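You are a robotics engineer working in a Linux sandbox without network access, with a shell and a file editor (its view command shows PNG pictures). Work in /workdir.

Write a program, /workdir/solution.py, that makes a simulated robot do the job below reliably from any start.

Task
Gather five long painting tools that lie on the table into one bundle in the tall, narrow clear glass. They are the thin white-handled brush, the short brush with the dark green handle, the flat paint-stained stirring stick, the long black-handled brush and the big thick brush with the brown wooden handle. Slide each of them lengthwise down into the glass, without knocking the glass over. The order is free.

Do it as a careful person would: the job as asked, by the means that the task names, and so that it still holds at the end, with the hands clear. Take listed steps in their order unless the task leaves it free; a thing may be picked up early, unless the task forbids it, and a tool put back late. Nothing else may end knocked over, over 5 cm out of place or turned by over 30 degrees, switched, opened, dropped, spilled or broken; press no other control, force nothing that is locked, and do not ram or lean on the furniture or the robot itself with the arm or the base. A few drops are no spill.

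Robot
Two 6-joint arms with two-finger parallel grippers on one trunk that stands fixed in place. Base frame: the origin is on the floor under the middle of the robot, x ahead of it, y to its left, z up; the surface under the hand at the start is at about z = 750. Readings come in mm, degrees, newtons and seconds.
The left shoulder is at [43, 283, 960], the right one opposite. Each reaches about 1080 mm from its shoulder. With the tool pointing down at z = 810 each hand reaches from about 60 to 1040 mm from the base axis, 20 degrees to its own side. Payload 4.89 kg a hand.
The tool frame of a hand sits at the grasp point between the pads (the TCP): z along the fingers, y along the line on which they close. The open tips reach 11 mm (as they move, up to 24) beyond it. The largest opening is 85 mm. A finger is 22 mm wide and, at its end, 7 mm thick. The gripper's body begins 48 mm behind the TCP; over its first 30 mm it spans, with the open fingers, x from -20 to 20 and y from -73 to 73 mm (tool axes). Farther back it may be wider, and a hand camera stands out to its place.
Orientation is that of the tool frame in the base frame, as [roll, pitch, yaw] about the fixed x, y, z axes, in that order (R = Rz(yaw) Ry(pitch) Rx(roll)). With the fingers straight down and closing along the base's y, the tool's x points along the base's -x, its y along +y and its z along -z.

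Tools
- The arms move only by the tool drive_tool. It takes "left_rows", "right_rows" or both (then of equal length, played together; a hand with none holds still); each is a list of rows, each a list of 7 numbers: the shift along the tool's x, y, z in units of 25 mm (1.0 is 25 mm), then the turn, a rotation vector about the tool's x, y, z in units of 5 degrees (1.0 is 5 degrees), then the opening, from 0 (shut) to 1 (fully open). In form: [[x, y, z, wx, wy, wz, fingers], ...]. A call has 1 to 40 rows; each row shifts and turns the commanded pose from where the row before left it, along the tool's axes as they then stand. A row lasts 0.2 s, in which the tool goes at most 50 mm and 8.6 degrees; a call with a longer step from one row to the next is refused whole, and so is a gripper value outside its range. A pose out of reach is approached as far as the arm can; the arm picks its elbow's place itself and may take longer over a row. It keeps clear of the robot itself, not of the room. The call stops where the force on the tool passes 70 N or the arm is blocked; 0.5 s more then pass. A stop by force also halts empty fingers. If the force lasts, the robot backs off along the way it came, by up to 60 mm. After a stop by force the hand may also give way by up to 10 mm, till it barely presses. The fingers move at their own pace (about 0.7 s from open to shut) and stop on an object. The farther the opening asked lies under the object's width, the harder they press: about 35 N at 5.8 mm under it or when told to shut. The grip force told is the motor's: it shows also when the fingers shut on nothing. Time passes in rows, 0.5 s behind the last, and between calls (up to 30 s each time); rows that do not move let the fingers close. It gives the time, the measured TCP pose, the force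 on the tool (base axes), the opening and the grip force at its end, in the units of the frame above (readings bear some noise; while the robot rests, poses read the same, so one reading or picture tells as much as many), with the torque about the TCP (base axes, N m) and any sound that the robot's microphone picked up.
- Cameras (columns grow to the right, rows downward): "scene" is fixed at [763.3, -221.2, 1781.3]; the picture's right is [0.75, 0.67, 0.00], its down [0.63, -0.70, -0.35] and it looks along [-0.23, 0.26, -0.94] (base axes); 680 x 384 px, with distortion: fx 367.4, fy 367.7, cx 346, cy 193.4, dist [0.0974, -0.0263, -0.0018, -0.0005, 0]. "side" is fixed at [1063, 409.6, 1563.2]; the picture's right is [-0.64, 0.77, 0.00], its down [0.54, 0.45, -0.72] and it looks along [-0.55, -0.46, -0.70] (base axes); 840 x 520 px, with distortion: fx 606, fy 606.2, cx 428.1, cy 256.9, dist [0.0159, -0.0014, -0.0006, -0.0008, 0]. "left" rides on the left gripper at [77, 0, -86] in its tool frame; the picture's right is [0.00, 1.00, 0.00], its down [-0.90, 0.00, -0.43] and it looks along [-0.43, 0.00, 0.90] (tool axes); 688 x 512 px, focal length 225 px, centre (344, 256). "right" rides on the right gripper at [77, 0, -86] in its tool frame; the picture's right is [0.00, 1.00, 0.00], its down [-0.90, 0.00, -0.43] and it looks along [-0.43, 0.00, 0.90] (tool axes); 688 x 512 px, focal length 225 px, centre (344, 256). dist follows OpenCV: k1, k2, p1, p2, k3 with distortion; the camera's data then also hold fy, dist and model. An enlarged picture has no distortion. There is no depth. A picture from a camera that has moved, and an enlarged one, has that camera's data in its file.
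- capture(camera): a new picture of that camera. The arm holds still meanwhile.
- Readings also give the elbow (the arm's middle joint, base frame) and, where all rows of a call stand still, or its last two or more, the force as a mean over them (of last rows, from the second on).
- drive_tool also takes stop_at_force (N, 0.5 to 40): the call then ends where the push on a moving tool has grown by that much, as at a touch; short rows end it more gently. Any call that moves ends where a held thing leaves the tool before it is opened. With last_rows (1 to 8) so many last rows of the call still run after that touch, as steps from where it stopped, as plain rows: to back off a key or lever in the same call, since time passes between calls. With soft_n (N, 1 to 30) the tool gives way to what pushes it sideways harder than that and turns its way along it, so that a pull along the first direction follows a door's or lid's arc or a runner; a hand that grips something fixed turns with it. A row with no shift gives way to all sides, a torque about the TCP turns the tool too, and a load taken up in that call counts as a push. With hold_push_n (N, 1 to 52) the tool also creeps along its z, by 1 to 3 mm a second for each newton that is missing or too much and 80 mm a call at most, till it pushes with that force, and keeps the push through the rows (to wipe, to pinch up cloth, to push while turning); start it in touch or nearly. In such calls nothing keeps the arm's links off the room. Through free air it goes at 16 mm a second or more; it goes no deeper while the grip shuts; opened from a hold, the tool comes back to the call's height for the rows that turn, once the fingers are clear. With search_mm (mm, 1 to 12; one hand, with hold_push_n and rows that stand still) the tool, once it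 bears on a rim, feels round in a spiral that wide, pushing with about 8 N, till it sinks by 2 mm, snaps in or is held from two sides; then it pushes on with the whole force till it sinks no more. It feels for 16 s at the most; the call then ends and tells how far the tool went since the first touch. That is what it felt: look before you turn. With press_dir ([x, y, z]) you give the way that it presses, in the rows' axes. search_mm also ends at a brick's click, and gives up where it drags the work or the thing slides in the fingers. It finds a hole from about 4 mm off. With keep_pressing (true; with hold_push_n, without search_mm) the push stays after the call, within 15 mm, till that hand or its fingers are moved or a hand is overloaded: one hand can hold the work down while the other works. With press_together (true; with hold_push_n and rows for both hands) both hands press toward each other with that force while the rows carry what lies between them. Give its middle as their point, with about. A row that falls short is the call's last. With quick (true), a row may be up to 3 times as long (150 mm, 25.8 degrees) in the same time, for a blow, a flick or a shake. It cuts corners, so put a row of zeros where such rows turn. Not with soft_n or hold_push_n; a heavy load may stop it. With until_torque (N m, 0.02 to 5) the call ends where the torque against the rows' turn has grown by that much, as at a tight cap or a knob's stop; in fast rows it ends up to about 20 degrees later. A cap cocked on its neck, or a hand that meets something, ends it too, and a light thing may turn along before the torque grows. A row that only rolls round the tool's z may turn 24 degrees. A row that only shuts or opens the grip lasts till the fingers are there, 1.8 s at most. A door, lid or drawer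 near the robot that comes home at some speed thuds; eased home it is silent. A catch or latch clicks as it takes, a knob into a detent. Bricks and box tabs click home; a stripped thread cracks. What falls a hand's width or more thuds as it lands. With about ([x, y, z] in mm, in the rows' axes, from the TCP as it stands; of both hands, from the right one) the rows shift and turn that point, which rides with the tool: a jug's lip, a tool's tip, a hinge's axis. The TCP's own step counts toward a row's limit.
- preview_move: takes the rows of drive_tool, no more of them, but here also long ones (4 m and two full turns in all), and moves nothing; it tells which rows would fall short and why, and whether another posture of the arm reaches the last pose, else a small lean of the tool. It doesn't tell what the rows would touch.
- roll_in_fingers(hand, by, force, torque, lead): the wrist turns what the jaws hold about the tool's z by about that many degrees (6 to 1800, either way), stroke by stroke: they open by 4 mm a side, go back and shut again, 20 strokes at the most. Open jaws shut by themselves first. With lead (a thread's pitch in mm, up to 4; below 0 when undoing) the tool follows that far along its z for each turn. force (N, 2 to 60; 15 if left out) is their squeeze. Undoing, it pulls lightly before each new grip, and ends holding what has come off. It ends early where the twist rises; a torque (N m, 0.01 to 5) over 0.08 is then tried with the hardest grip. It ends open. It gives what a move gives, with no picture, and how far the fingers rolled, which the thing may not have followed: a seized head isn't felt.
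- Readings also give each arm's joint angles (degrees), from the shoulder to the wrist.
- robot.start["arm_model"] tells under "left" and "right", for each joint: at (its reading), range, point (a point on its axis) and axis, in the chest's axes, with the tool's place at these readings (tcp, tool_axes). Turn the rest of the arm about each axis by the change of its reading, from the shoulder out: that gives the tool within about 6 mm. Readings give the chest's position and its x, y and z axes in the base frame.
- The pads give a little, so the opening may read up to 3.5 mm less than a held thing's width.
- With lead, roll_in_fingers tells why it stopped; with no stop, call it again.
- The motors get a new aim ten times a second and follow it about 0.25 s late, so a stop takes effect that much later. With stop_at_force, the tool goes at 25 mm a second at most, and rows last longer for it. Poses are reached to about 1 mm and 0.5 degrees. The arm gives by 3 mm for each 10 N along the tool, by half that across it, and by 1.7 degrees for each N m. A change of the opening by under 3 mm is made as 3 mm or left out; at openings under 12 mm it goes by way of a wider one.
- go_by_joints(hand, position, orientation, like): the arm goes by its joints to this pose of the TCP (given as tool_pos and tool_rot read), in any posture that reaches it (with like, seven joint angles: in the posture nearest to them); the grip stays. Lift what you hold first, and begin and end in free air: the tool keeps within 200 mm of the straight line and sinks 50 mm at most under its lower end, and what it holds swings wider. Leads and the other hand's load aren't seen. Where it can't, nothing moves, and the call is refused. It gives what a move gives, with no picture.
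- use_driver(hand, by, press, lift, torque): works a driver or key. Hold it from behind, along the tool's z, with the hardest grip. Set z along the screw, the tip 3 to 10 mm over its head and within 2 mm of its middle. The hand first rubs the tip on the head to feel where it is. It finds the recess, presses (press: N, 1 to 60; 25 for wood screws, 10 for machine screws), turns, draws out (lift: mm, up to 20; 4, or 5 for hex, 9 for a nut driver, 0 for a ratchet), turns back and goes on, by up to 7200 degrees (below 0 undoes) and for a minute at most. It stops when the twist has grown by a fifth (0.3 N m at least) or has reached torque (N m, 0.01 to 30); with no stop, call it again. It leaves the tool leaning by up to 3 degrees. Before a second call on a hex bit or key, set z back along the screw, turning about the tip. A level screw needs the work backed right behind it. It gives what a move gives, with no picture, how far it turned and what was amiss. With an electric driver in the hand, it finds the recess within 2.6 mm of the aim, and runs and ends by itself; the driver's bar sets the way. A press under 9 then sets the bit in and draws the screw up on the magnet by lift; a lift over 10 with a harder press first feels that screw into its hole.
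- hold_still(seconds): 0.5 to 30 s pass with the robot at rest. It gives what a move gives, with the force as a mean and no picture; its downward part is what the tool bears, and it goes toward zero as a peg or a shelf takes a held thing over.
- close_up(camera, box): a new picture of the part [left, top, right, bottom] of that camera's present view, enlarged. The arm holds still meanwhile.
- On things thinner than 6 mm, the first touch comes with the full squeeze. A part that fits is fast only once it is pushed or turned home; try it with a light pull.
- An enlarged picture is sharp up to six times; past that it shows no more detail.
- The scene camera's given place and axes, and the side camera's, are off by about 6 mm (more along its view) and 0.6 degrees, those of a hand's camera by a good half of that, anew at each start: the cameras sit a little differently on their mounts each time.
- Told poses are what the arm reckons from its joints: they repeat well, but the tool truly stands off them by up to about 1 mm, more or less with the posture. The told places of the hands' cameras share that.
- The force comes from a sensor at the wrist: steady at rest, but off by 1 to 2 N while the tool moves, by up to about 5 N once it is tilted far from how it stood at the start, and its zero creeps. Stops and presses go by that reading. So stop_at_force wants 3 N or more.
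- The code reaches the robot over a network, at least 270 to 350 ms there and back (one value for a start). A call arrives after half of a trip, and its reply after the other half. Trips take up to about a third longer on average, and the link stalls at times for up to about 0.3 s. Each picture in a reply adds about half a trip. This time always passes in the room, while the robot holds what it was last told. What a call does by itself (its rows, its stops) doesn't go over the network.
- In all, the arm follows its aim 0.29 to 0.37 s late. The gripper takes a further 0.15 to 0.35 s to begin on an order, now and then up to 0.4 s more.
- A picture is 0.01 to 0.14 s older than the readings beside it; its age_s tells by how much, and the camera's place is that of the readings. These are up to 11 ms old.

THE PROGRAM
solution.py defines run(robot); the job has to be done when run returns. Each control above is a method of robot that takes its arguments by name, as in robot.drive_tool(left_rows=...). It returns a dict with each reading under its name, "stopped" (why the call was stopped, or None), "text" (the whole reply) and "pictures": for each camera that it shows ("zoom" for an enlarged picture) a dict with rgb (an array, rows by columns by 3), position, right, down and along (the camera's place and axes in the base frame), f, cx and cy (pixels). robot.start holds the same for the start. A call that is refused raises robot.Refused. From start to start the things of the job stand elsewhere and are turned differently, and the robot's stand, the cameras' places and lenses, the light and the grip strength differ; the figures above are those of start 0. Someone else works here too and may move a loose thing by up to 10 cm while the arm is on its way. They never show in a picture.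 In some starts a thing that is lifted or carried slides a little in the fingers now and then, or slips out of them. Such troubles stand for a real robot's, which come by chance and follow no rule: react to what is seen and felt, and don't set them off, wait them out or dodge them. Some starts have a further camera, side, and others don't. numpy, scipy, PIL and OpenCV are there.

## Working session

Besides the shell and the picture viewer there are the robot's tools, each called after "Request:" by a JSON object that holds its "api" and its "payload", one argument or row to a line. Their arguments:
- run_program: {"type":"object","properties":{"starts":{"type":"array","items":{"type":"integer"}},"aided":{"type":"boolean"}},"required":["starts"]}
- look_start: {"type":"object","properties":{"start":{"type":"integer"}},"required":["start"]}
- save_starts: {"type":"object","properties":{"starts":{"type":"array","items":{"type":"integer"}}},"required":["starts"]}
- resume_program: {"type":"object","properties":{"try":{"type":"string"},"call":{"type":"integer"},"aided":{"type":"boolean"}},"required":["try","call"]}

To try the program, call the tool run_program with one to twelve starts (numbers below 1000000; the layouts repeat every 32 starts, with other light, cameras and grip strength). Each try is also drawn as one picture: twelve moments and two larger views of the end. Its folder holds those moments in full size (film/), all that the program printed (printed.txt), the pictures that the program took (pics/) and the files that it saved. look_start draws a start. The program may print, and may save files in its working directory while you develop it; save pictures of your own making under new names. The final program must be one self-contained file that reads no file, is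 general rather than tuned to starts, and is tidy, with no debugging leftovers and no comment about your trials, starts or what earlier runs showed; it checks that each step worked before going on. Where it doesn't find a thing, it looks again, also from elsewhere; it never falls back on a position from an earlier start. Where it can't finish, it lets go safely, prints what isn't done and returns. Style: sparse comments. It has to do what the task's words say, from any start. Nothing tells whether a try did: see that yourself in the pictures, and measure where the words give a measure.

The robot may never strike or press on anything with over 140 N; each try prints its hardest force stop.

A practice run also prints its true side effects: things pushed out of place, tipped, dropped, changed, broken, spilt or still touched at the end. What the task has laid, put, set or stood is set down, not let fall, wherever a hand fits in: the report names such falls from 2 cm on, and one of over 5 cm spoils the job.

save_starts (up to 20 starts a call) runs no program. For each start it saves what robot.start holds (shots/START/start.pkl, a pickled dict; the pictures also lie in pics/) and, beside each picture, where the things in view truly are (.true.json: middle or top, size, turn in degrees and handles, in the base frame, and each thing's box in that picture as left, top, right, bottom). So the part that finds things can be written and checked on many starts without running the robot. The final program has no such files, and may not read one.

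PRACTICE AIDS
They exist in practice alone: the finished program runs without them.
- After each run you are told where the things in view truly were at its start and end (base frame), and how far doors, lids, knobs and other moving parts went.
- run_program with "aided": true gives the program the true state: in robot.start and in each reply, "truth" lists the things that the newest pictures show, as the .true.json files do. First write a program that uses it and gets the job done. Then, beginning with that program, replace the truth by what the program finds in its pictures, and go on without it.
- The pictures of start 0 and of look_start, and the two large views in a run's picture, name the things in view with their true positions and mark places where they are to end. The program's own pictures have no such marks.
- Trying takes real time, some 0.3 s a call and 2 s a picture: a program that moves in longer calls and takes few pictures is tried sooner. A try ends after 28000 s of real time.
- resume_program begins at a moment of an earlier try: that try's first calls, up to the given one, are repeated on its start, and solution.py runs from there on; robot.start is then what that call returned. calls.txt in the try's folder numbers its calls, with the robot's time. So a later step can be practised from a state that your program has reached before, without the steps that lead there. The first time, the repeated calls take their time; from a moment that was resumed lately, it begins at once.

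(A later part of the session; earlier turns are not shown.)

```bash
cd /workdir/dev && cat p5_job.py shim.py
```

```text
# ---------------------------------------------------------------- the job

TILES = [(left, top, left + 229, top + 170) for left in (117, 342) for top in (0, 110)]
SURVEY_SHIFTS = [(0, 0), (-100, 90), (90, -50)]
ATTEMPTS = 8


class Trouble(Exception):
    """A step did not work."""


class Job:
    def __init__(self, robot):
        self.robot = robot
        self.arms = [Arm(name, robot.start) for name in ("left", "right")]
        self.scene = Scene(self.arms)

    # ---- moving

    def drive(self, arm, poses, opening=None, step=40, rest=1, **options):
        """Moves the hand through the poses and tells whether it arrived."""
        arm.opening = arm.opening if opening is None else opening
        stops = [arm.aim, *poses]
        rows = [row for a, b in zip(stops, stops[1:]) for row in rows_between(a, b, arm.opening, step)]
        rows = np.array(rows + [[0] * 6 + [arm.opening / MAX_OPENING]] * rest, float).tolist()
        for first in range(0, len(rows), 40):
            reply = self.robot.drive_tool(**{f"{arm.name}_rows": rows[first:first + 40]}, **options)
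            arm.read(reply)
            if reply["stopped"]:
                break
        arrived = (not reply["stopped"] and np.linalg.norm(arm.pose.p - stops[-1].p) < 5
                   and np.linalg.norm(turn_between(arm.pose, stops[-1])) < 2.5)
        arm.aim = stops[-1] if arrived else arm.pose
        if arm.grip and arm.width < 2.5:
            kind, arm.grip = arm.grip.kind, None
            raise Trouble(f"the {kind.name} slipped out of the fingers")
        return arrived

    def travel(self, arm, goal, opening=None):
        if opening is None and np.abs(goal - arm.q).max() < 1.5:
            return
        path, other = self.scene.route(arm, goal), self.scene.other(arm)
        if path is None and (aside := self.scene.route(other, PARKED)) is not None:
            self.drive(other, [other.shape(q)[0] for q in aside])
            path = self.scene.route(arm, goal)
        if path is None or not self.drive(arm, [arm.shape(q)[0] for q in path], opening):
            raise Trouble(f"the {arm.name} arm found no free way")

    def rise(self, arm):
        """Lifts the hand straight up, as far as it reaches, out of the things on the table."""
        low = arm.aim.p[2] + min(0, arm.aim.R[2] @ arm.grip.foot if arm.grip else 0)
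        for height in np.arange(self.scene.top() + 60 - low, 0, -30):
            if arm.joints(shifted(arm.aim, height * UP)) is not None:
                self.drive(arm, [shifted(arm.aim, height * UP)])
                return

    # ---- looking

    def zoom(self, arm, boxes):
        return Shot(arm.camera, [self.robot.close_up(camera=arm.name, box=[int(n) for n in box])["pictures"]["zoom"]
                                 for box in boxes])

    def look(self, arm, points):
        """An enlarged picture of the part of the hand camera's view that holds these points."""
        p, R = arm.pose
        rays = (points - p - R @ CAMERA_AT) @ R @ CAMERA_AXES
        pixels = FOCAL * rays[:, :2] / np.maximum(rays[:, 2:], 1) + (WIDTH / 2, HEIGHT / 2)
        low, high = np.clip([pixels.min(axis=0) - 10, pixels.max(axis=0) + 10], 0, (WIDTH, CLEAR_ROWS))
        size = max(0.2, *(high - low) / (WIDTH, HEIGHT)) * np.array([WIDTH, HEIGHT])
        corner = np.clip((low + high - size) / 2, 0, (WIDTH, HEIGHT) - size)
        return self.zoom(arm, [(*corner, *corner + size)])

    def shoot(self, arm, eye, forward, side, boxes):
        self.travel(arm, arm.joints(camera_pose(np.array(eye), forward, side)))
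        return self.zoom(arm, boxes)

    def overview(self, arm, dx=0, dy=0):
        return self.shoot(arm, (590 + dx, 70 + (130 + dy) * arm.side, 1300), -UP, -arm.side * Y, TILES)

    def first_survey(self):
        shots, overviews = [], []
        for arm in self.arms:
            y = 70 + 130 * arm.side
            shots += [Shot(arm.camera, [self.robot.start["pictures"][arm.name]]),
                      self.shoot(arm, (570, y + 60 * arm.side, 1170), -UP, heading(180 - 60 * arm.side),
                                 [(159, 5, 529, 280)]),
                      self.shoot(arm, (630, y, 1250), 0.6 * X - UP, -X, [(104, 0, 584, 357)])]
            overviews.append(self.overview(arm))
            balance(arm.camera, overviews[-1])
        calibrate([arm.camera for arm in self.arms], shots + overviews)
        self.scene.bottles = find_bottles(shots + overviews)
        self.scene.glass = find_rim(shots + overviews, Plane.table(RIM_LINE, 1))
        self.note_lying(KINDS, overviews)

    def note_lying(self, kinds, shots):
        for kind in kinds:
            seen = search(kind, shots, Plane.table(TABLE + kind.height, 1))
            if seen.score > FOUND:
                self.scene.lying[kind] = seen
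                self.scene.work_area += list(axis_points(kind, seen, 2))

    def survey(self, shift):
        for arm in self.arms:
            self.travel(arm, PARKED)
        return [self.overview(arm, *shift) for arm in self.arms]

    def seek(self, kind):
        """Looks over the table from one place after another until the tool and the glass are found."""
        for shift in SURVEY_SHIFTS:
            if kind in self.scene.lying and self.scene.glass is not None:
                break
            shots = self.survey(shift)
            rim = find_rim(shots, Plane.table(RIM_LINE, 1))
            self.scene.glass = self.scene.glass if rim is None else rim
            if kind not in self.scene.lying:
                self.note_lying([kind], shots)
        return kind in self.scene.lying and self.scene.glass is not None

    def post_watcher(self, arm, poses, way=None, skip=0):
        watcher = self.scene.other(arm)
        goals = self.scene.viewpoints(watcher, poses, way)
        goals = goals[skip:] + goals[:skip]
        if not goals:
            raise Trouble("there is no place to watch the glass from")
        self.travel(watcher, next((q for q in goals[:4] if self.scene.route(watcher, q) is not None), goals[0]))

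    def watch(self, arm, poses, way=None):
        """Measures the glass, and the tool in this arm's hand, with the other arm's camera."""
        scene, watcher = self.scene, self.scene.other(arm)
        for skip in (0, 3, 5):
            self.post_watcher(arm, poses, way, skip)
            around = Plane(at_height(scene.glass, RIM_LINE), (150 + 25 * skip,) * 2, 1)
            points = [scene.glass + (130 + 25 * skip) * heading(a) for a in range(0, 360, 45)]
            if way is not None and arm.grip:
                points += list(arm.pose.p + axis_points(arm.grip.kind, arm.grip, 2) @ arm.pose.R.T)
            shot = self.look(watcher, np.array(points))
            rim = find_rim([shot], around)
            if rim is not None:
                scene.glass = rim
                if way is None or not arm.grip or self.measure_grip(arm, shot):
                    return
        if rim is None:
            raise Trouble("the glass is not to be seen")

    def measure_grip(self, arm, shot):
        seen = find_held(shot, arm.pose, arm.grip, hand_points(round(arm.width)))
        grip = grip_of(arm.grip.kind, seen, arm.pose)
        between_pads = np.linalg.norm(axis_points(grip.kind, grip, 100) - (0, 0, 14), axis=1).min() < 18
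        if seen.score > HELD_FOUND and between_pads:
            arm.grip = grip
        return arm.grip is grip

    def look_again(self, arm, kind, seen):
        """The tool as the hand that hovers over it sees it now."""
        near = refine(kind, self.look(arm, axis_points(kind, seen)).sample, seen)
        if near.score > FOUND and np.linalg.norm(near.foot - seen.foot) < 8:
            return near
        around = Plane(seen.foot + seen.axis * kind.length / 2, (kind.length / 2 + 130,) * 2, 1)
        found = search(kind, [self.look(arm, around.points()[::40, ::40].reshape(-1, 3))], around)
        return found if found.score > FOUND else None

    # ---- handling

    def approach(self, arm, pose, opening=None):
        """Brings the hand over a pose on the table, after a look at where the glass stands."""
        hover = shifted(pose, LOOK_HEIGHT * UP)
        goal = arm.joints(hover)
        high = next(q for q in (raised(goal, a) for a in range(0, 90, 4))
                    if arm.shape(q)[0].p[2] > self.scene.top() + 70)
        poses = [pose, hover, arm.shape(high)[0]]
        self.post_watcher(arm, poses)
        self.travel(arm, high, opening)
        self.watch(arm, poses)
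        if min(self.scene.clearance(arm, arm.joints(p), arm.opening) for p in poses) < 3:
            raise Trouble("the glass stands in the way")
        self.travel(arm, goal)

    def touch_down(self, arm, pose):
        self.drive(arm, [shifted(pose, LOOK_HEIGHT * UP), shifted(pose, 18 * UP)], rest=0)
        self.drive(arm, [shifted(pose, -3 * UP)], step=1.5, rest=0, stop_at_force=3)
        self.drive(arm, [Pose(at_height(pose.p, max(arm.pose.p[2], pose.p[2] - 3) + 0.7), pose.R)])

    def take(self, kind, plan):
        scene, pick, arm = self.scene, plan.pick, plan.pick.arm
        self.approach(arm, grasp_pose(kind, pick, plan.seen), opening_for(kind))
        seen = self.look_again(arm, kind, plan.seen)
        if seen is None:
            del scene.lying[kind]
            raise Trouble(f"the {kind.name} is no longer in its place")
        scene.lying[kind] = seen
        if np.linalg.norm(seen.foot - plan.seen.foot) > 8 and (
                seen.axis @ plan.seen.axis < 0.99 or np.linalg.norm(seen.foot - plan.seen.foot) > 25
                or scene.grasp_cost(kind, seen, pick) == np.inf):
            raise Trouble(f"the {kind.name} has been moved")
        pose = grasp_pose(kind, pick, seen)
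        self.touch_down(arm, pose)
        self.drive(arm, [], opening=0, rest=5)
        if not 2.5 < arm.width < opening_for(kind) - 5:
            raise Trouble(f"the fingers missed the {kind.name}")
        arm.grip = grip_of(kind, scene.lying.pop(kind), pose)
        self.drive(arm, [shifted(arm.aim, 20 * UP)], step=8, rest=0)
        self.drive(arm, [shifted(pose, LOOK_HEIGHT * UP)], step=25)

    def lay_down(self, pick, spot):
        arm, kind = pick.arm, pick.arm.grip.kind
        pose = grasp_pose(kind, pick, spot)
        self.approach(arm, pose)
        self.touch_down(arm, pose)
        self.let_go(arm)
        self.scene.lying[kind] = spot
        self.drive(arm, [shifted(pose, LOOK_HEIGHT * UP)], step=25)

    def let_go(self, arm):
        kind, arm.grip = arm.grip.kind, None
        self.drive(arm, [], opening=opening_for(kind), rest=6)

    def line_up(self, arm):
        """Lowers the foot into the mouth in stages, each after a fresh look."""
        scene, insertion, stage = self.scene, None, 0
        for _ in range(12):
            if insertion is None:
                self.rise(arm) if stage else None
                insertion, stage = scene.best_insertion(arm, arm.grip)[1], 0
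                if insertion is None:
                    break
                self.post_watcher(arm, insertion[1:], insertion.way)
                self.travel(arm, arm.joints(insertion.above))
            self.watch(arm, insertion[1:], insertion.way)
            foot = arm.pose.p + arm.pose.R @ arm.grip.foot
            miss = np.hypot(*(foot - scene.glass + ENTRY * heading(insertion.way))[:2])
            insertion = scene.insertion(arm, arm.grip, insertion.way) if miss < (40, 20, 10)[stage] else None
            if insertion is None:
                continue
            if stage == 2:
                return insertion
            poses = insertion[1 + stage:3 + stage - (stage == 1 and miss > 4)]
            stage += len(poses) - 1
            if not self.drive(arm, poses, step=20, stop_at_force=4):
                insertion, stage = None, 1
        raise Trouble(f"the {arm.grip.kind.name} could not be lined up with the glass")

    def insert(self, arm):
        scene, kind = self.scene, arm.grip.kind
        insertion = self.line_up(arm)
        self.drive(arm, [insertion.inside, insertion.seated], step=4, rest=0, stop_at_force=4)
        self.let_go(arm)
        scene.gathered.append(kind)
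        scene.lean = insertion.way
        self.drive(arm, [shifted(arm.aim, -BACK_OFF * arm.aim.R[:, 2])], step=12, rest=0)
        self.rise(arm)
        self.watch(arm, [arm.aim])

    def recover(self, plan):
        """Frees the hands: lays back what one still holds, and lifts them off the table."""
        for arm in self.arms:
            if arm.grip:
                self.rise(arm)
                self.lay_down(plan.pick, plan.seen)
            elif arm.opening == 0:
                self.drive(arm, [], opening=18, rest=4)
            self.rise(arm)

    def gather(self, kind):
        tried, plan = [], None
        for _ in range(ATTEMPTS):
            try:
                if not self.seek(kind):
                    return
                plan = self.scene.plan(kind, tried)
                if plan.pick is None:
                    return
                self.take(kind, plan)
                if plan.spot:
                    self.lay_down(plan.pick, plan.spot)
                    continue
                self.insert(plan.pick.arm)
                return
            except Trouble as trouble:
                print(f"Trying again: {trouble}.")
                self.recover(plan)
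                if kind in self.scene.gathered:
                    return
                tried += [plan.pick] if plan else []


def run(robot):
    job = Job(robot)
    job.first_survey()
    for kind in KINDS:
        job.gather(kind)
    for arm in job.arms:
        job.travel(arm, PARKED)
    missing = [kind.name for kind in KINDS if kind not in job.scene.gathered]
    print(f"Not in the glass: {', '.join(missing)}." if missing else "All five tools stand in the glass.")


# ==== dev shim
import time as _t, pickle as _pk
_run=run
_TN={'green brush':'green brush','stirring stick':'stirring stick','white brush':'white brush','black brush':'art brush','big wooden brush':'big wooden brush'}
def run(robot):
    np.set_printoptions(precision=1,suppress=True,linewidth=200)
    f=open('log.txt','w'); st={'t':0,'n':0,'pic':0,'truth':{}}
    def log(*a): print('%3d %6.1f'%(st['n'],st['t']),*a,file=f,flush=True)
    def note(r):
        for t in r.get('truth') or []:
            if t['name'] in (*_TN.values(),'tall glass'):
                o=st['truth'].get(t['name']); st['truth'][t['name']]=t
                if o is None or np.linalg.norm(np.subtract(o['centre'],t['centre']))>2 or o.get('tilt')!=t.get('tilt'): log('      TRUE',t['name'],t['centre'],'yaw',t.get('yaw'),'tilt',t.get('tilt'),t.get('foot_top_z'))
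    note(robot.start)
    class Rb:
        start=robot.start; Refused=robot.Refused
        def __getattr__(s,name):
            def call(**k):
                r=getattr(robot,name)(**k); st['n']+=1; st['t']=r.get('time_s',st['t'])
                if name=='drive_tool':
                    h='left' if 'left_rows' in k else 'right'
                    extra=[l for l in r['text'].split('\n') if l and not l.startswith(('left_','right_','chest','time'))]
                    log('    drive',h[0],len(k[h+'_rows']),r[h+'_tool_pos'],'w',r[h+'_gripper_width'],'F',r[h+'_ft_force'],r['stopped'] or '',extra or '')
                else: log('    '+name,k)
                note(r); return r
            return call
    G=globals()
    def wrap_(owner,name,show):
        fn=owner[name] if isinstance(owner,dict) else getattr(owner,name)
        def w(*a,**k):
            r=fn(*a,**k); m=show(r,*a,**k)
            if m is not None: log(name,m)
            return r
        owner.__setitem__(name,w) if isinstance(owner,dict) else setattr(owner,name,w)
    sg=lambda k,s:'%s %.2f c=%s az %.1f el %.1f'%(k.name,s.score,s.foot+s.axis*k.length/2,bearing(s.axis),np.degrees(np.arcsin(s.axis[2])))
    wrap_(G,'search',lambda r,k,*a:sg(k,r))
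    dump=[]
    def held(r,shot,pose,grip,hand):
        g=grip_of(grip.kind,r,pose)
        return sg(grip.kind,r)+' dfoot %s dang %.1f'%(g.foot-grip.foot,np.degrees(np.arcsin(np.cross(grip.axis,g.axis)[1])))
    wrap_(G,'find_held',held)
    wrap_(G,'find_rim',lambda r,*a:str(r))
    wrap_(G,'calibrate',lambda r,c,s:str([x.seat.round(2).tolist() for x in c])+str([x.gain.round(5).tolist() for x in c]))
    wrap_(Job,'look_again',lambda r,j,a,k,s:sg(k,r)+' d %s'%(r.foot-s.foot) if r else 'None')
    wrap_(Scene,'plan',lambda r,s,k,*a:'%s cost %.1f %s %s'%(k.name,r.cost,r.pick and (r.pick.arm.name,*map(int,r.pick[1:])),r.spot))
    wrap_(Job,'line_up',lambda r,j,a:'way %.0f foot %s'%(r.way,r.seated.p+r.seated.R@a.grip.foot))
    wrap_(Job,'drive',lambda r,j,a,p,*x,**k:None if r or not p else 'NOT ARRIVED %s'%(a.pose.p-p[-1].p))
    init=Trouble.__init__
    Trouble.__init__=lambda s,m:(init(s,m),log('TROUBLE',m))[0]
    t0=_t.process_time()
    try: _run(Rb())
    finally: log('cpu',round(_t.process_time()-t0))
```

```bash
cd /workdir && ls; ls runs; ls runs/008_start0; grep -v "  drive\|close_up" runs/008_start0/log.txt | cut -c1-170 | head -120
```

```text
dev
lst.py
mont.py
pics
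runs
shots
solution.py
start0
003_start0
004_start0
005_start0
006_start0
007_start0
007_start11
007_start13
007_start15
007_start18
007_start2
007_start20
007_start22
007_start23
007_start27
007_start3
007_start6
008_start0
009_start0
calls.txt
film
film.png
log.txt
pics
printed.txt
solution.py
  0    0.0       TRUE white brush [730.0, -176.0, 753.0] yaw -21.0 tilt 0 [750.0, 756.0]
  0    0.0       TRUE tall glass [693.0, 91.0, 825.0] yaw 68.0 tilt 0 [750.0, 900.0]
  0    0.0       TRUE green brush [720.0, -203.0, 753.0] yaw -13.0 tilt 0 [750.0, 755.0]
  0    0.0       TRUE stirring stick [605.0, 248.0, 752.0] yaw -168.0 tilt 0 [750.0, 754.0]
  0    0.0       TRUE art brush [465.0, 77.0, 755.0] yaw 147.0 tilt 0 [750.0, 760.0]
  0    0.0       TRUE big wooden brush [614.0, -45.0, 756.0] yaw -168.0 tilt 0 [750.0, 762.0]
 18   30.4 calibrate [[3.53, -0.12, -2.97, 0.23, -0.36, 0.6], [1.91, 1.58, -5.23, 0.02, 0.15, -0.03]][[0.0082, 0.00813, 0.00787], [0.00862, 0.0087, 0.00847]]
 18   30.4 find_rim [693.9  91.3 900. ]
 18   30.4 search green brush 0.55 c=[ 721.5 -202.4  753. ] az -13.4 el 0.0
 18   30.4 search stirring stick 0.59 c=[604.7 250.  753. ] az -168.4 el -0.0
 18   30.4 search white brush 0.72 c=[ 731.9 -175.9  753. ] az -20.9 el 0.0
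 18   30.4 search black brush 0.68 c=[465.8  77.5 755. ] az 146.9 el 0.0
 18   30.4 search big wooden brush 0.64 c=[615.2 -45.4 756. ] az -167.5 el -0.0
 18   30.4 plan green brush cost 5.6 ('right', 106, 20, 0, 1) None
 21   72.5 find_rim [694.9  91.4 900. ]
 23   75.5 look_again green brush 0.48 c=[ 721.6 -203.6  753. ] az -14.0 el 0.0 d [ 0.2 -0.6  0. ]
 25   81.8 drive NOT ARRIVED [-0.3 -0.4  2.7]
 27   85.5       TRUE green brush [720.0, -204.0, 753.0] yaw -13.0 tilt 1 [750.0, 756.0]
 27   85.5 TROUBLE the fingers missed the green brush
 28   88.0       TRUE green brush [719.0, -207.0, 753.0] yaw -13.0 tilt 60 [749.0, 757.0]
 29   90.1 plan green brush cost 5.3 ('right', 106, 30, 0, 1) None
 31   97.4 find_rim [695.   91.4 900. ]
 34  100.2 search green brush 0.37 c=[ 720.6 -205.9  753. ] az -12.8 el 0.0
 34  100.2 look_again None
 34  100.2 TROUBLE the green brush is no longer in its place
 47  128.8 find_rim [693.5  91.2 900. ]
 47  128.8 search green brush 0.49 c=[ 721.2 -206.7  753. ] az -13.7 el 0.0
 47  128.8 plan green brush cost 5.4 ('right', 106, 30, 0, -1) None
 51  166.1 find_rim [694.9  91.3 900. ]
 54  168.8 search green brush 0.41 c=[ 719.  -208.2  753. ] az -14.3 el 0.0
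 54  168.8 look_again None
 54  168.8 TROUBLE the green brush is no longer in its place
 67  198.8 find_rim [693.7  91.3 900. ]
 67  198.8 search green brush 0.50 c=[ 721.  -206.1  753. ] az -13.4 el 0.0
 67  198.8 plan green brush cost 6.0 ('right', 106, 30, 1, 1) None
 70  229.6 find_rim [694.9  91.4 900. ]
 73  232.3 search green brush 0.37 c=[ 720.1 -207.2  753. ] az -14.0 el 0.0
 73  232.3 look_again None
 73  232.3 TROUBLE the green brush is no longer in its place
 86  260.6 find_rim [693.3  91.3 900. ]
 86  260.6 search green brush 0.48 c=[ 720.8 -206.1  753. ] az -13.4 el 0.0
 86  260.6 plan green brush cost 6.7 ('right', 100, 30, 1, 1) None
 89  290.8 find_rim [694.9  91.7 900. ]
 92  293.6 search green brush 0.34 c=[ 720.  -207.5  753. ] az -14.3 el 0.0
 92  293.6 look_again None
 92  293.6 TROUBLE the green brush is no longer in its place
105  321.8 find_rim [693.6  91.1 900. ]
105  321.8 search green brush 0.49 c=[ 720.8 -206.3  753. ] az -13.4 el 0.0
105  321.8 plan green brush cost 6.8 ('right', 106, 20, 1, 1) None
108  351.4 find_rim [695.3  91.4 900. ]
111  354.3 search green brush 0.42 c=[ 720.3 -207.5  753. ] az -14.3 el 0.0
111  354.3 look_again None
111  354.3 TROUBLE the green brush is no longer in its place
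124  381.8 find_rim [693.6  91.3 900. ]
124  381.8 search green brush 0.48 c=[ 720.9 -206.1  753. ] az -13.7 el 0.0
124  381.8 plan green brush cost 6.9 ('right', 106, 20, 0, -1) None
128  422.7 find_rim [695.2  91.2 900. ]
131  425.5 search green brush 0.43 c=[ 719.3 -208.   753. ] az -13.7 el 0.0
131  425.5 look_again None
131  425.5 TROUBLE the green brush is no longer in its place
144  455.3 find_rim [693.4  91.3 900. ]
144  455.3 search green brush 0.49 c=[ 721.1 -206.5  753. ] az -13.4 el 0.0
144  455.3 plan green brush cost 6.9 ('right', 106, 30, 0, 1) None
147  486.3 find_rim [695.4  91.4 900. ]
150  489.2 search green brush 0.37 c=[ 720.4 -206.2  753. ] az -13.1 el 0.0
150  489.2 look_again None
150  489.2 TROUBLE the green brush is no longer in its place
151  493.3 plan stirring stick cost 1.1 ('left', 138, 20, 0, 1) None
154  511.5 find_rim [695.6  92.  900. ]
156  515.1 look_again stirring stick 0.50 c=[605.9 249.3 753. ] az -168.7 el -0.0 d [ 1.4 -1.1  0. ]
158  521.2 drive NOT ARRIVED [ 0.2 -0.7  2.2]
161  526.6       TRUE stirring stick [605.0, 249.0, 772.0] yaw -169.0 tilt 0 [770.0, 774.0]
162  528.6       TRUE stirring stick [604.0, 248.0, 852.0] yaw -169.0 tilt 0 [850.0, 854.0]
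163  538.7       TRUE stirring stick [668.0, 100.0, 1076.0] yaw 167.0 tilt 93 [1001.0, 1151.0]
164  540.5       TRUE stirring stick [684.0, 94.0, 1026.0] yaw 167.0 tilt 93 [951.0, 1101.0]
165  540.5 find_rim [695.6  92.  900. ]
165  540.5 find_held stirring stick 0.43 c=[ 683.1   94.3 1021.6] az 166.5 el 85.7 dfoot [-0.4 -0.   9.4] dang -4.3
166  544.2       TRUE stirring stick [681.0, 95.0, 999.0] yaw -13.0 tilt 88 [924.0, 1074.0]
168  547.4 find_rim [694.5  93.1 900. ]
168  547.4 find_held stirring stick 0.40 c=[682.8  94.6 994.2] az -12.9 el 87.6 dfoot [ 0.5 -0.   0.3] dang 2.0
169  551.9       TRUE stirring stick [677.0, 97.0, 950.0] yaw 167.0 tilt 90 [875.0, 1025.0]
170  551.9 find_rim [694.5  93.2 900. ]
170  551.9 find_held stirring stick 0.41 c=[679.1  96.4 948.6] az 166.1 el 89.5 dfoot [-3.5 -0.  -0.4] dang -0.6
170  551.9 line_up way -14 foot [679.   96.9 782. ]
171  559.0       TRUE stirring stick [699.0, 92.0, 855.0] yaw -14.0 tilt 73 [783.0, 927.0]
172  561.6       TRUE stirring stick [706.0, 95.0, 838.0] yaw 0.0 tilt 79 [764.0, 912.0]
175  565.1 find_rim [694.4  93.3 900. ]
175  565.1 plan white brush cost 1.5 ('right', 154, 20, 0, 1) None
178  575.8 find_rim [695.   91.1 900. ]
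180  578.7 look_again white brush 0.68 c=[ 731.5 -176.6  753. ] az -21.2 el 0.0 d [-0.3 -0.3  0. ]
182  585.4 drive NOT ARRIVED [ 1.8 -0.5  2.7]
184  589.4       TRUE white brush [731.0, -175.0, 753.0] yaw -21.0 tilt 11 [749.0, 757.0]
184  589.4 TROUBLE the fingers missed the white brush
185  592.2       TRUE white brush [732.0, -171.0, 753.0] yaw -20.0 tilt 60 [749.0, 757.0]
186  594.4 plan white brush cost 2.5 ('right', 154, 20, 0, -1) None
188  605.0 find_rim [695.   91.1 900. ]
190  608.1 look_again white brush 0.58 c=[ 732.4 -171.6  753. ] az -19.7 el 0.0 d [0.1 2.9 0. ]
192  614.6 drive NOT ARRIVED [-0.4  0.6  2.8]
195  620.0       TRUE white brush [734.0, -172.0, 760.0] yaw -18.0 tilt 41 [750.0, 770.0]
195  620.0 TROUBLE the white brush slipped out of the fingers
196  622.1       TRUE white brush [733.0, -173.0, 753.0] yaw -18.0 tilt 60 [749.0, 757.0]
209  649.5 find_rim [693.5  91.4 900. ]
209  649.5 search white brush 0.70 c=[ 734.8 -172.7  753. ] az -18.1 el 0.0
209  649.5 plan white brush cost 2.5 ('right', 140, 20, 0, 1) None
212  673.3 find_rim [694.9  91.5 900. ]
214  676.3 look_again white brush 0.64 c=[ 734.4 -173.6  753. ] az -18.1 el 0.0 d [-0.4 -0.8  0. ]
216  682.9 drive NOT ARRIVED [-0.3 -0.1  2.8]
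219  688.4       TRUE white brush [734.0, -173.0, 773.0] yaw -18.0 tilt 60 [769.0, 778.0]
220  690.4       TRUE white brush [733.0, -173.0, 853.0] yaw -18.0 tilt 60 [848.0, 857.0]
222  705.3       TRUE white brush [680.0, 90.0, 1052.0] yaw 118.0 tilt 89 [963.0, 1142.0]
223  705.3 find_rim [692.2  89.9 900. ]
223  705.3 find_held white brush 0.47 c=[ 680.8   90.3 1050.8] az 162.3 el 89.7 dfoot [1.6 0.  3. ] dang -0.0
224  709.9       TRUE white brush [675.0, 88.0, 1011.0] yaw 117.0 tilt 89 [921.0, 1100.0]
225  709.9 find_rim [692.2  89.9 900. ]
225  709.9 find_held white brush 0.53 c=[ 675.3   88.3 1007.1] az 60.1 el 89.8 dfoot [1.8 0.  0.1] dang 0.3
226  714.7       TRUE white brush [675.0, 88.0, 963.0] yaw 119.0 tilt 89 [873.0, 1052.0]
227  714.7 find_rim [692.3  90.  900. ]
227  714.7 find_held white brush 0.54 c=[674.8  88.6 960.3] az 17.4 el 89.3 dfoot [-0.7  0.  -1.6] dang 0.6
227  714.7 line_up way 6 foot [676.4  88.2 774. ]
228  722.5       TRUE white brush [698.0, 91.0, 863.0] yaw 8.0 tilt 90 [775.0, 950.0]
```

View /workdir/start0/pics/000_side.png

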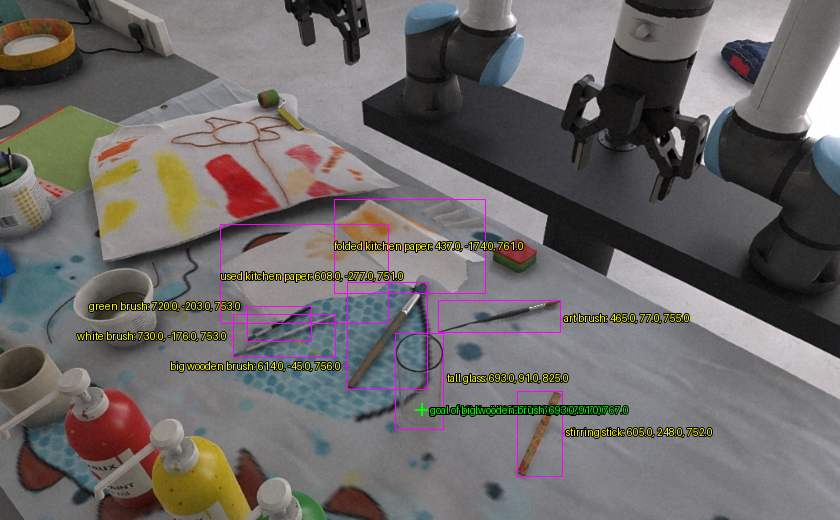

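```bash
cd /workdir && sed -n '/^228 /,$p' runs/008_start0/log.txt | cut -c1-230 | head -130; cat runs/008_start0/printed.txt | tail -30
```

```text
228  722.5     drive r 27 [684.2, 89.6, 916.6] w 5.8 F [-0.9, -2.1, 0.5]  ["right joints allow a turn about the tool's z of: [150.0, -190.0]"]
228  722.5       TRUE white brush [698.0, 91.0, 863.0] yaw 8.0 tilt 90 [775.0, 950.0]
229  725.1     drive r 6 [684.2, 89.6, 916.6] w 18.9 F [-0.8, -2.3, 0.8]  ["right joints allow a turn about the tool's z of: [150.0, -190.0]"]
229  725.1       TRUE white brush [702.0, 91.0, 852.0] yaw 6.0 tilt 90 [764.0, 940.0]
230  727.3     drive r 6 [634.5, 83.8, 949.7] w 18.9 F [-1.6, -2.4, -0.2]  ["right joints allow a turn about the tool's z of: [150.0, -190.0]"]
231  728.9     drive r 3 [634.7, 84.2, 1003.3] w 18.9 F [-2.1, -2.2, 1.1]  ["right joints allow a turn about the tool's z of: [150.0, -190.0]"]
232  728.9     close_up {'camera': 'left', 'box': [256, 30, 508, 217]}
232  728.9 find_rim [692.1  89.9 900. ]
232  728.9 plan black brush cost 0.0 ('right', 180, 20, 0, 1) None
233  737.9     drive r 29 [373.4, 66.0, 1017.2] w 18.9 F [-1.1, -0.9, -1.5]  ["right joints allow a turn about the tool's z of: [270.0, -80.0]"]
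234  737.9     close_up {'camera': 'left', 'box': [256, 30, 508, 217]}
234  737.9 find_rim [692.1  89.9 900. ]
235  741.2     drive r 8 [410.0, 112.4, 876.9] w 18.9 F [-1.7, -1.2, -0.4]  ["right joints allow a turn about the tool's z of: [270.0, -80.0]"]
236  741.2     close_up {'camera': 'right', 'box': [208, 81, 477, 282]}
236  741.2 look_again black brush 0.58 c=[466.3  76.8 755. ] az 146.6 el 0.0 d [ 0.2 -1.3  0. ]
237  743.7     drive r 4 [411.3, 112.3, 795.2] w 18.9 F [-0.3, -1.1, -0.8]  ["right joints allow a turn about the tool's z of: [270.0, -80.0]"]
238  747.7     drive r 15 [410.7, 112.9, 776.4] w 18.9 F [-1.7, -1.6, 0.0] stopped in row 15 (right hand): the force on the tool changed by as much as was asked; the commanded pose now lies on the row's line, as far along as the t
238  747.7 drive NOT ARRIVED [-0.9  0.   2.6]
239  749.1     drive r 2 [411.7, 112.0, 777.4] w 18.9 F [-0.9, -1.0, -0.9]  ["right joints allow a turn about the tool's z of: [270.0, -80.0]"]
240  751.5     drive r 5 [411.7, 112.1, 777.4] w 7.0 F [-1.1, -1.1, -0.9]  ["right joints allow a turn about the tool's z of: [270.0, -80.0]"]
241  753.0     drive r 3 [412.0, 112.4, 797.5] w 7.0 F [-0.6, -1.4, -1.6]  ["right joints allow a turn about the tool's z of: [270.0, -80.0]"]
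241  753.0       TRUE art brush [465.0, 77.0, 775.0] yaw 147.0 tilt 0 [770.0, 780.0]
242  755.0     drive r 5 [412.1, 112.5, 877.2] w 7.0 F [-1.3, -0.4, -1.0]  ["right joints allow a turn about the tool's z of: [270.0, -80.0]"]
242  755.0       TRUE art brush [466.0, 77.0, 855.0] yaw 147.0 tilt 0 [850.0, 859.0]
243  764.8     drive r 40 [603.0, 64.9, 1250.7] w 7.0 F [-1.7, -2.1, 0.6]  ["right joints allow a turn about the tool's z of: [170.0, -170.0]"]
243  764.8       TRUE art brush [623.0, 56.0, 1186.0] yaw 81.0 tilt 85 [1074.0, 1297.0]
244  767.8     drive r 10 [655.1, 85.4, 1171.0] w 7.0 F [-1.3, -2.4, 0.4]  ["right joints allow a turn about the tool's z of: [160.0, -180.0]"]
244  767.8       TRUE art brush [679.0, 88.0, 1107.0] yaw -177.0 tilt 91 [994.0, 1219.0]
245  767.8     close_up {'camera': 'left', 'box': [154, 13, 452, 234]}
245  767.8 find_rim [692.   89.9 900. ]
245  767.8 find_held black brush 0.61 c=[ 679.4   88.3 1105.4] az -170.7 el 87.9 dfoot [-2.2 -0.   6.1] dang -2.0
246  773.7     drive r 6 [654.0, 85.2, 1098.9] w 7.0 F [-1.4, -1.5, 0.8]  ["right joints allow a turn about the tool's z of: [160.0, -190.0]"]
246  773.7       TRUE art brush [676.0, 88.0, 1034.0] yaw 18.0 tilt 89 [921.0, 1146.0]
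247  773.7     close_up {'camera': 'left', 'box': [210, 30, 462, 217]}
247  773.7 find_rim [692.1  90.  900. ]
247  773.7 find_held black brush 0.61 c=[ 676.4   87.7 1032.4] az -173.5 el 89.7 dfoot [-0.3  0.   1. ] dang -0.3
248  778.9     drive r 5 [654.2, 85.5, 1049.1] w 7.0 F [-1.5, -1.6, 0.4]  ["right joints allow a turn about the tool's z of: [160.0, -190.0]"]
248  778.9       TRUE art brush [676.0, 88.0, 984.0] yaw 16.0 tilt 89 [871.0, 1097.0]
249  778.9     close_up {'camera': 'left', 'box': [229, 30, 481, 217]}
249  778.9 find_rim [692.1  90.  900. ]
249  778.9 find_held black brush 0.59 c=[676.4  88.  983.5] az -173.5 el 89.7 dfoot [-0.7 -0.  -0.5] dang -0.0
249  778.9 line_up way 6 foot [676.2  88.2 774. ]
250  786.8     drive r 27 [693.1, 90.3, 952.6] w 7.0 F [-1.2, -1.5, 0.0]  ["right joints allow a turn about the tool's z of: [150.0, -190.0]"]
250  786.8       TRUE art brush [700.0, 91.0, 884.0] yaw 7.0 tilt 76 [774.0, 995.0]
251  789.6     drive r 6 [693.1, 90.3, 952.5] w 19.8 F [-1.0, -1.3, 0.2]  ["right joints allow a turn about the tool's z of: [150.0, -190.0]"]
251  789.6       TRUE art brush [699.0, 91.0, 874.0] yaw 7.0 tilt 77 [764.0, 985.0]
252  791.8     drive r 6 [644.0, 84.6, 986.7] w 19.8 F [-1.0, -0.9, 0.0]  ["right joints allow a turn about the tool's z of: [150.0, -190.0]"]
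253  793.3     drive r 3 [644.4, 84.4, 1048.8] w 19.8 F [-0.9, -1.9, 0.1]  ["right joints allow a turn about the tool's z of: [150.0, -190.0]"]
254  793.3     close_up {'camera': 'left', 'box': [256, 30, 508, 217]}
254  793.3 find_rim [691.9  90.  900. ]
254  793.3 plan big wooden brush cost 0.0 ('left', 200, 20, 0, 1) None
255  800.6     drive r 20 [629.3, -95.1, 1223.9] w 19.8 F [-0.6, -0.5, -0.3]  ["right joints allow a turn about the tool's z of: [190.0, -160.0]"]
256  809.7     drive l 40 [469.1, -1.1, 1083.2] w 28.8 F [-1.1, 0.4, 1.9]  ["left joints allow a turn about the tool's z of: [40.0, -300.0]"]
257  810.9     drive l 1 [469.1, -1.1, 1083.0] w 28.8 F [-1.2, 0.4, 2.0]  ["left joints allow a turn about the tool's z of: [40.0, -300.0]"]
258  810.9     close_up {'camera': 'right', 'box': [206, 7, 442, 183]}
258  810.9 find_rim [695.1  93.  900. ]
259  814.9     drive l 11 [541.4, -60.7, 876.8] w 28.8 F [-1.6, 0.4, 2.2]  ["left joints allow a turn about the tool's z of: [40.0, -300.0]"]
260  814.9     close_up {'camera': 'left', 'box': [192, 53, 499, 282]}
260  814.9 look_again big wooden brush 0.56 c=[615.3 -44.9 756. ] az -167.8 el -0.0 d [ 0.2 -0.2  0. ]
261  817.4     drive l 4 [540.7, -59.2, 795.2] w 28.8 F [-1.1, -0.2, 1.9]  ["left joints allow a turn about the tool's z of: [40.0, -300.0]"]
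262  821.5     drive l 15 [539.9, -59.3, 776.1] w 28.8 F [-1.4, -0.1, 3.2] stopped in row 15 (left hand): the force on the tool changed by as much as was asked; the commanded pose now lies on the row's line, as far along as the to
262  821.5 drive NOT ARRIVED [-2.5  1.4  2.3]
263  822.9     drive l 2 [542.6, -60.7, 777.1] w 28.8 F [-1.2, -0.4, 1.9]  ["left joints allow a turn about the tool's z of: [40.0, -300.0]"]
264  825.5     drive l 5 [542.6, -60.7, 777.2] w 13.4 F [-1.4, -0.3, 1.9]  ["left joints allow a turn about the tool's z of: [40.0, -300.0]"]
265  827.1     drive l 3 [542.3, -60.3, 796.6] w 13.4 F [-1.2, -0.4, 1.3]  ["left joints allow a turn about the tool's z of: [40.0, -300.0]"]
265  827.1       TRUE big wooden brush [614.0, -45.0, 775.0] yaw -168.0 tilt 0 [769.0, 781.0]
266  828.7     drive l 5 [541.2, -61.0, 876.1] w 0.0 F [-1.4, 0.5, 1.4] stopped in row 5 (left hand): the held thing left the tool; the commanded pose is now the measured one ["left joints allow a turn about the tool's z of: [40.0
266  828.7       TRUE big wooden brush [607.0, -44.0, 756.0] yaw -169.0 tilt 0 [750.0, 762.0]
266  828.7 TROUBLE the big wooden brush slipped out of the fingers
267  830.9     drive l 4 [541.3, -61.0, 876.4] w 17.9 F [-1.1, 0.6, 1.3]  ["left joints allow a turn about the tool's z of: [40.0, -300.0]"]
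268  833.1     drive l 6 [541.4, -60.9, 1049.1] w 17.9 F [-1.5, -0.2, 1.8]  ["left joints allow a turn about the tool's z of: [40.0, -300.0]"]
269  842.8     drive l 40 [487.8, 364.3, 1226.6] w 17.9 F [-1.2, 0.5, 1.7]  ["left joints allow a turn about the tool's z of: [140.0, -200.0]"]
270  847.8     drive l 20 [489.8, 472.5, 1205.4] w 17.9 F [-1.1, 0.3, 2.2]  ["left joints allow a turn about the tool's z of: [170.0, -170.0]"]
271  851.5     drive r 13 [489.5, -472.4, 1202.8] w 19.8 F [-0.7, -0.3, -1.3]  ["right joints allow a turn about the tool's z of: [170.0, -170.0]"]
272  856.7     drive l 20 [589.6, 276.0, 1215.0] w 17.9 F [-1.2, 0.5, 1.6]  ["left joints allow a turn about the tool's z of: [260.0, -80.0]"]
273  856.7     close_up {'camera': 'left', 'box': [117, 0, 346, 170]}
274  856.7     close_up {'camera': 'left', 'box': [117, 110, 346, 280]}
275  856.7     close_up {'camera': 'left', 'box': [342, 0, 571, 170]}
276  856.7     close_up {'camera': 'left', 'box': [342, 110, 571, 280]}
277  864.3     drive r 23 [589.7, -136.8, 1213.7] w 19.8 F [-0.4, -0.6, -1.7]  ["right joints allow a turn about the tool's z of: [70.0, -280.0]"]
278  864.3     close_up {'camera': 'right', 'box': [117, 0, 346, 170]}
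279  864.3     close_up {'camera': 'right', 'box': [117, 110, 346, 280]}
280  864.3     close_up {'camera': 'right', 'box': [342, 0, 571, 170]}
281  864.3     close_up {'camera': 'right', 'box': [342, 110, 571, 280]}
281  864.3 find_rim [693.7  91.4 900. ]
281  864.3 search big wooden brush 0.66 c=[607.8 -43.8 756. ] az -168.4 el -0.0
281  864.3 plan big wooden brush cost 0.0 ('right', 200, 20, 0, 1) None
282  884.1     drive l 22 [506.1, 115.4, 1229.2] w 17.9 F [-2.4, -0.6, 2.6]  ["left joints allow a turn about the tool's z of: [160.0, -180.0]"]
283  893.3     drive r 40 [479.3, -110.1, 1119.4] w 28.8 F [-0.7, -0.5, -0.8]  ["right joints allow a turn about the tool's z of: [260.0, -80.0]"]
284  897.5     drive r 16 [426.4, -112.7, 1077.3] w 28.8 F [-0.3, -0.1, -0.6]  ["right joints allow a turn about the tool's z of: [340.0, -10.0]"]
285  897.5     close_up {'camera': 'left', 'box': [213, 4, 447, 178]}
285  897.5 find_rim [694.9  91.4 900. ]
286  902.1     drive r 14 [535.4, -58.0, 876.0] w 28.8 F [-0.9, -1.1, -0.9]  ["right joints allow a turn about the tool's z of: [340.0, -10.0]"]
287  902.1     close_up {'camera': 'right', 'box': [196, 60, 493, 282]}
287  902.1 look_again big wooden brush 0.56 c=[609.  -44.6 756. ] az -169.0 el -0.0 d [ 1.4 -2.1  0. ]
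288  904.6     drive r 4 [537.2, -57.7, 794.5] w 28.8 F [-1.2, -0.7, 0.1]  ["right joints allow a turn about the tool's z of: [340.0, -10.0]"]
289  908.7     drive r 15 [536.4, -57.5, 775.9] w 28.8 F [-0.9, 0.1, -0.5] stopped in row 15 (right hand): the force on the tool changed by as much as was asked; the commanded pose now lies on the row's line, as far along as the t
289  908.7 drive NOT ARRIVED [0.6 1.3 2.1]
290  910.0     drive r 2 [535.8, -59.7, 776.7] w 28.8 F [-0.8, -0.3, -0.9]  ["right joints allow a turn about the tool's z of: [340.0, -10.0]"]
291  912.6     drive r 5 [535.9, -59.6, 776.7] w 13.4 F [-0.6, -0.3, -1.1]  ["right joints allow a turn about the tool's z of: [340.0, -10.0]"]
292  914.2     drive r 3 [536.0, -59.5, 796.7] w 13.4 F [-1.1, -0.8, -1.4]  ["right joints allow a turn about the tool's z of: [340.0, -10.0]"]
292  914.2       TRUE big wooden brush [608.0, -45.0, 776.0] yaw -169.0 tilt 0 [770.0, 782.0]
293  916.2     drive r 5 [535.8, -59.4, 876.8] w 13.4 F [-1.2, -0.5, -0.6]  ["right joints allow a turn about the tool's z of: [340.0, -10.0]"]
293  916.2       TRUE big wooden brush [607.0, -45.0, 856.0] yaw -169.0 tilt 0 [850.0, 862.0]
294  922.7     drive l 26 [767.4, 309.5, 1193.8] w 17.9 F [-1.8, -0.5, 2.5]  ["left joints allow a turn about the tool's z of: [130.0, -220.0]"]
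295  932.6     drive r 40 [571.3, 14.1, 1400.4] w 13.1 F [-1.9, -1.7, 0.5]  ["right joints allow a turn about the tool's z of: [160.0, -180.0]"]
295  932.6       TRUE big wooden brush [592.0, 16.0, 1327.0] yaw 159.0 tilt 91 [1203.0, 1451.0]
296  935.5     drive r 9 [659.9, 87.0, 1236.5] w 13.1 F [-2.2, -1.2, 0.5]  ["right joints allow a turn about the tool's z of: [160.0, -180.0]"]
296  935.5       TRUE big wooden brush [681.0, 89.0, 1164.0] yaw -178.0 tilt 91 [1040.0, 1288.0]
297  935.5     close_up {'camera': 'left', 'box': [77, 0, 455, 281]}
297  935.5 find_rim [692.   90.2 900. ]
297  935.5 find_held big wooden brush 0.46 c=[ 679.7   89.2 1162.4] az -166.6 el 89.2 dfoot [-0.9 -0.   1. ] dang -0.9
298  943.4     drive r 8 [658.4, 86.2, 1117.4] w 13.1 F [-1.9, -2.0, -0.4]  ["right joints allow a turn about the tool's z of: [160.0, -180.0]"]
298  943.4       TRUE big wooden brush [678.0, 88.0, 1044.0] yaw 51.0 tilt 90 [920.0, 1168.0]
299  943.4     close_up {'camera': 'left', 'box': [202, 26, 457, 215]}
299  943.4 find_rim [692.2  90.3 900. ]
299  943.4 find_held big wooden brush 0.49 c=[ 676.6   88.  1041. ] az 19.7 el 89.7 dfoot [ 1.9 -0.   0.5] dang 0.0
300  948.6     drive r 5 [659.4, 86.0, 1070.0] w 13.1 F [-1.7, -1.7, 0.6]  ["right joints allow a turn about the tool's z of: [160.0, -180.0]"]
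300  948.6       TRUE big wooden brush [679.0, 88.0, 997.0] yaw 54.0 tilt 90 [873.0, 1120.0]
301  948.6     close_up {'camera': 'left', 'box': [222, 26, 477, 215]}
301  948.6 find_rim [692.2  90.5 900. ]
301  948.6 find_held big wooden brush 0.53 c=[677.5  87.8 994.5] az 19.7 el 89.7 dfoot [-0.8 -0.  -0.4] dang 0.0
301  948.6 line_up way 6 foot [676.3  88.7 774. ]
302  956.9     drive r 27 [695.9, 90.8, 973.2] w 13.1 F [-2.9, -1.6, 1.3]  ["right joints allow a turn about the tool's z of: [150.0, -190.0]"]
302  956.9       TRUE white brush [708.0, 94.0, 853.0] yaw 7.0 tilt 83 [765.0, 940.0]
302  956.9       TRUE tall glass [696.0, 92.0, 826.0] yaw 68.0 tilt 2 [749.0, 903.0]
302  956.9       TRUE stirring stick [710.0, 95.0, 839.0] yaw 2.0 tilt 77 [765.0, 912.0]
302  956.9       TRUE art brush [706.0, 94.0, 876.0] yaw 11.0 tilt 76 [765.0, 986.0]
302  956.9       TRUE big wooden brush [702.0, 91.0, 898.0] yaw 7.0 tilt 79 [775.0, 1020.0]
303  959.4     drive r 6 [696.1, 90.6, 972.1] w 28.8 F [-2.2, -1.0, 1.0]  ["right joints allow a turn about the tool's z of: [150.0, -190.0]"]
Trying again: the fingers missed the green brush.
Trying again: the green brush is no longer in its place.
Trying again: the green brush is no longer in its place.
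Trying again: the green brush is no longer in its place.
Trying again: the green brush is no longer in its place.
Trying again: the green brush is no longer in its place.
Trying again: the green brush is no longer in its place.
Trying again: the green brush is no longer in its place.
Trying again: the fingers missed the white brush.
Trying again: the white brush slipped out of the fingers.
Trying again: the big wooden brush slipped out of the fingers.
Not in the glass: green brush.
```

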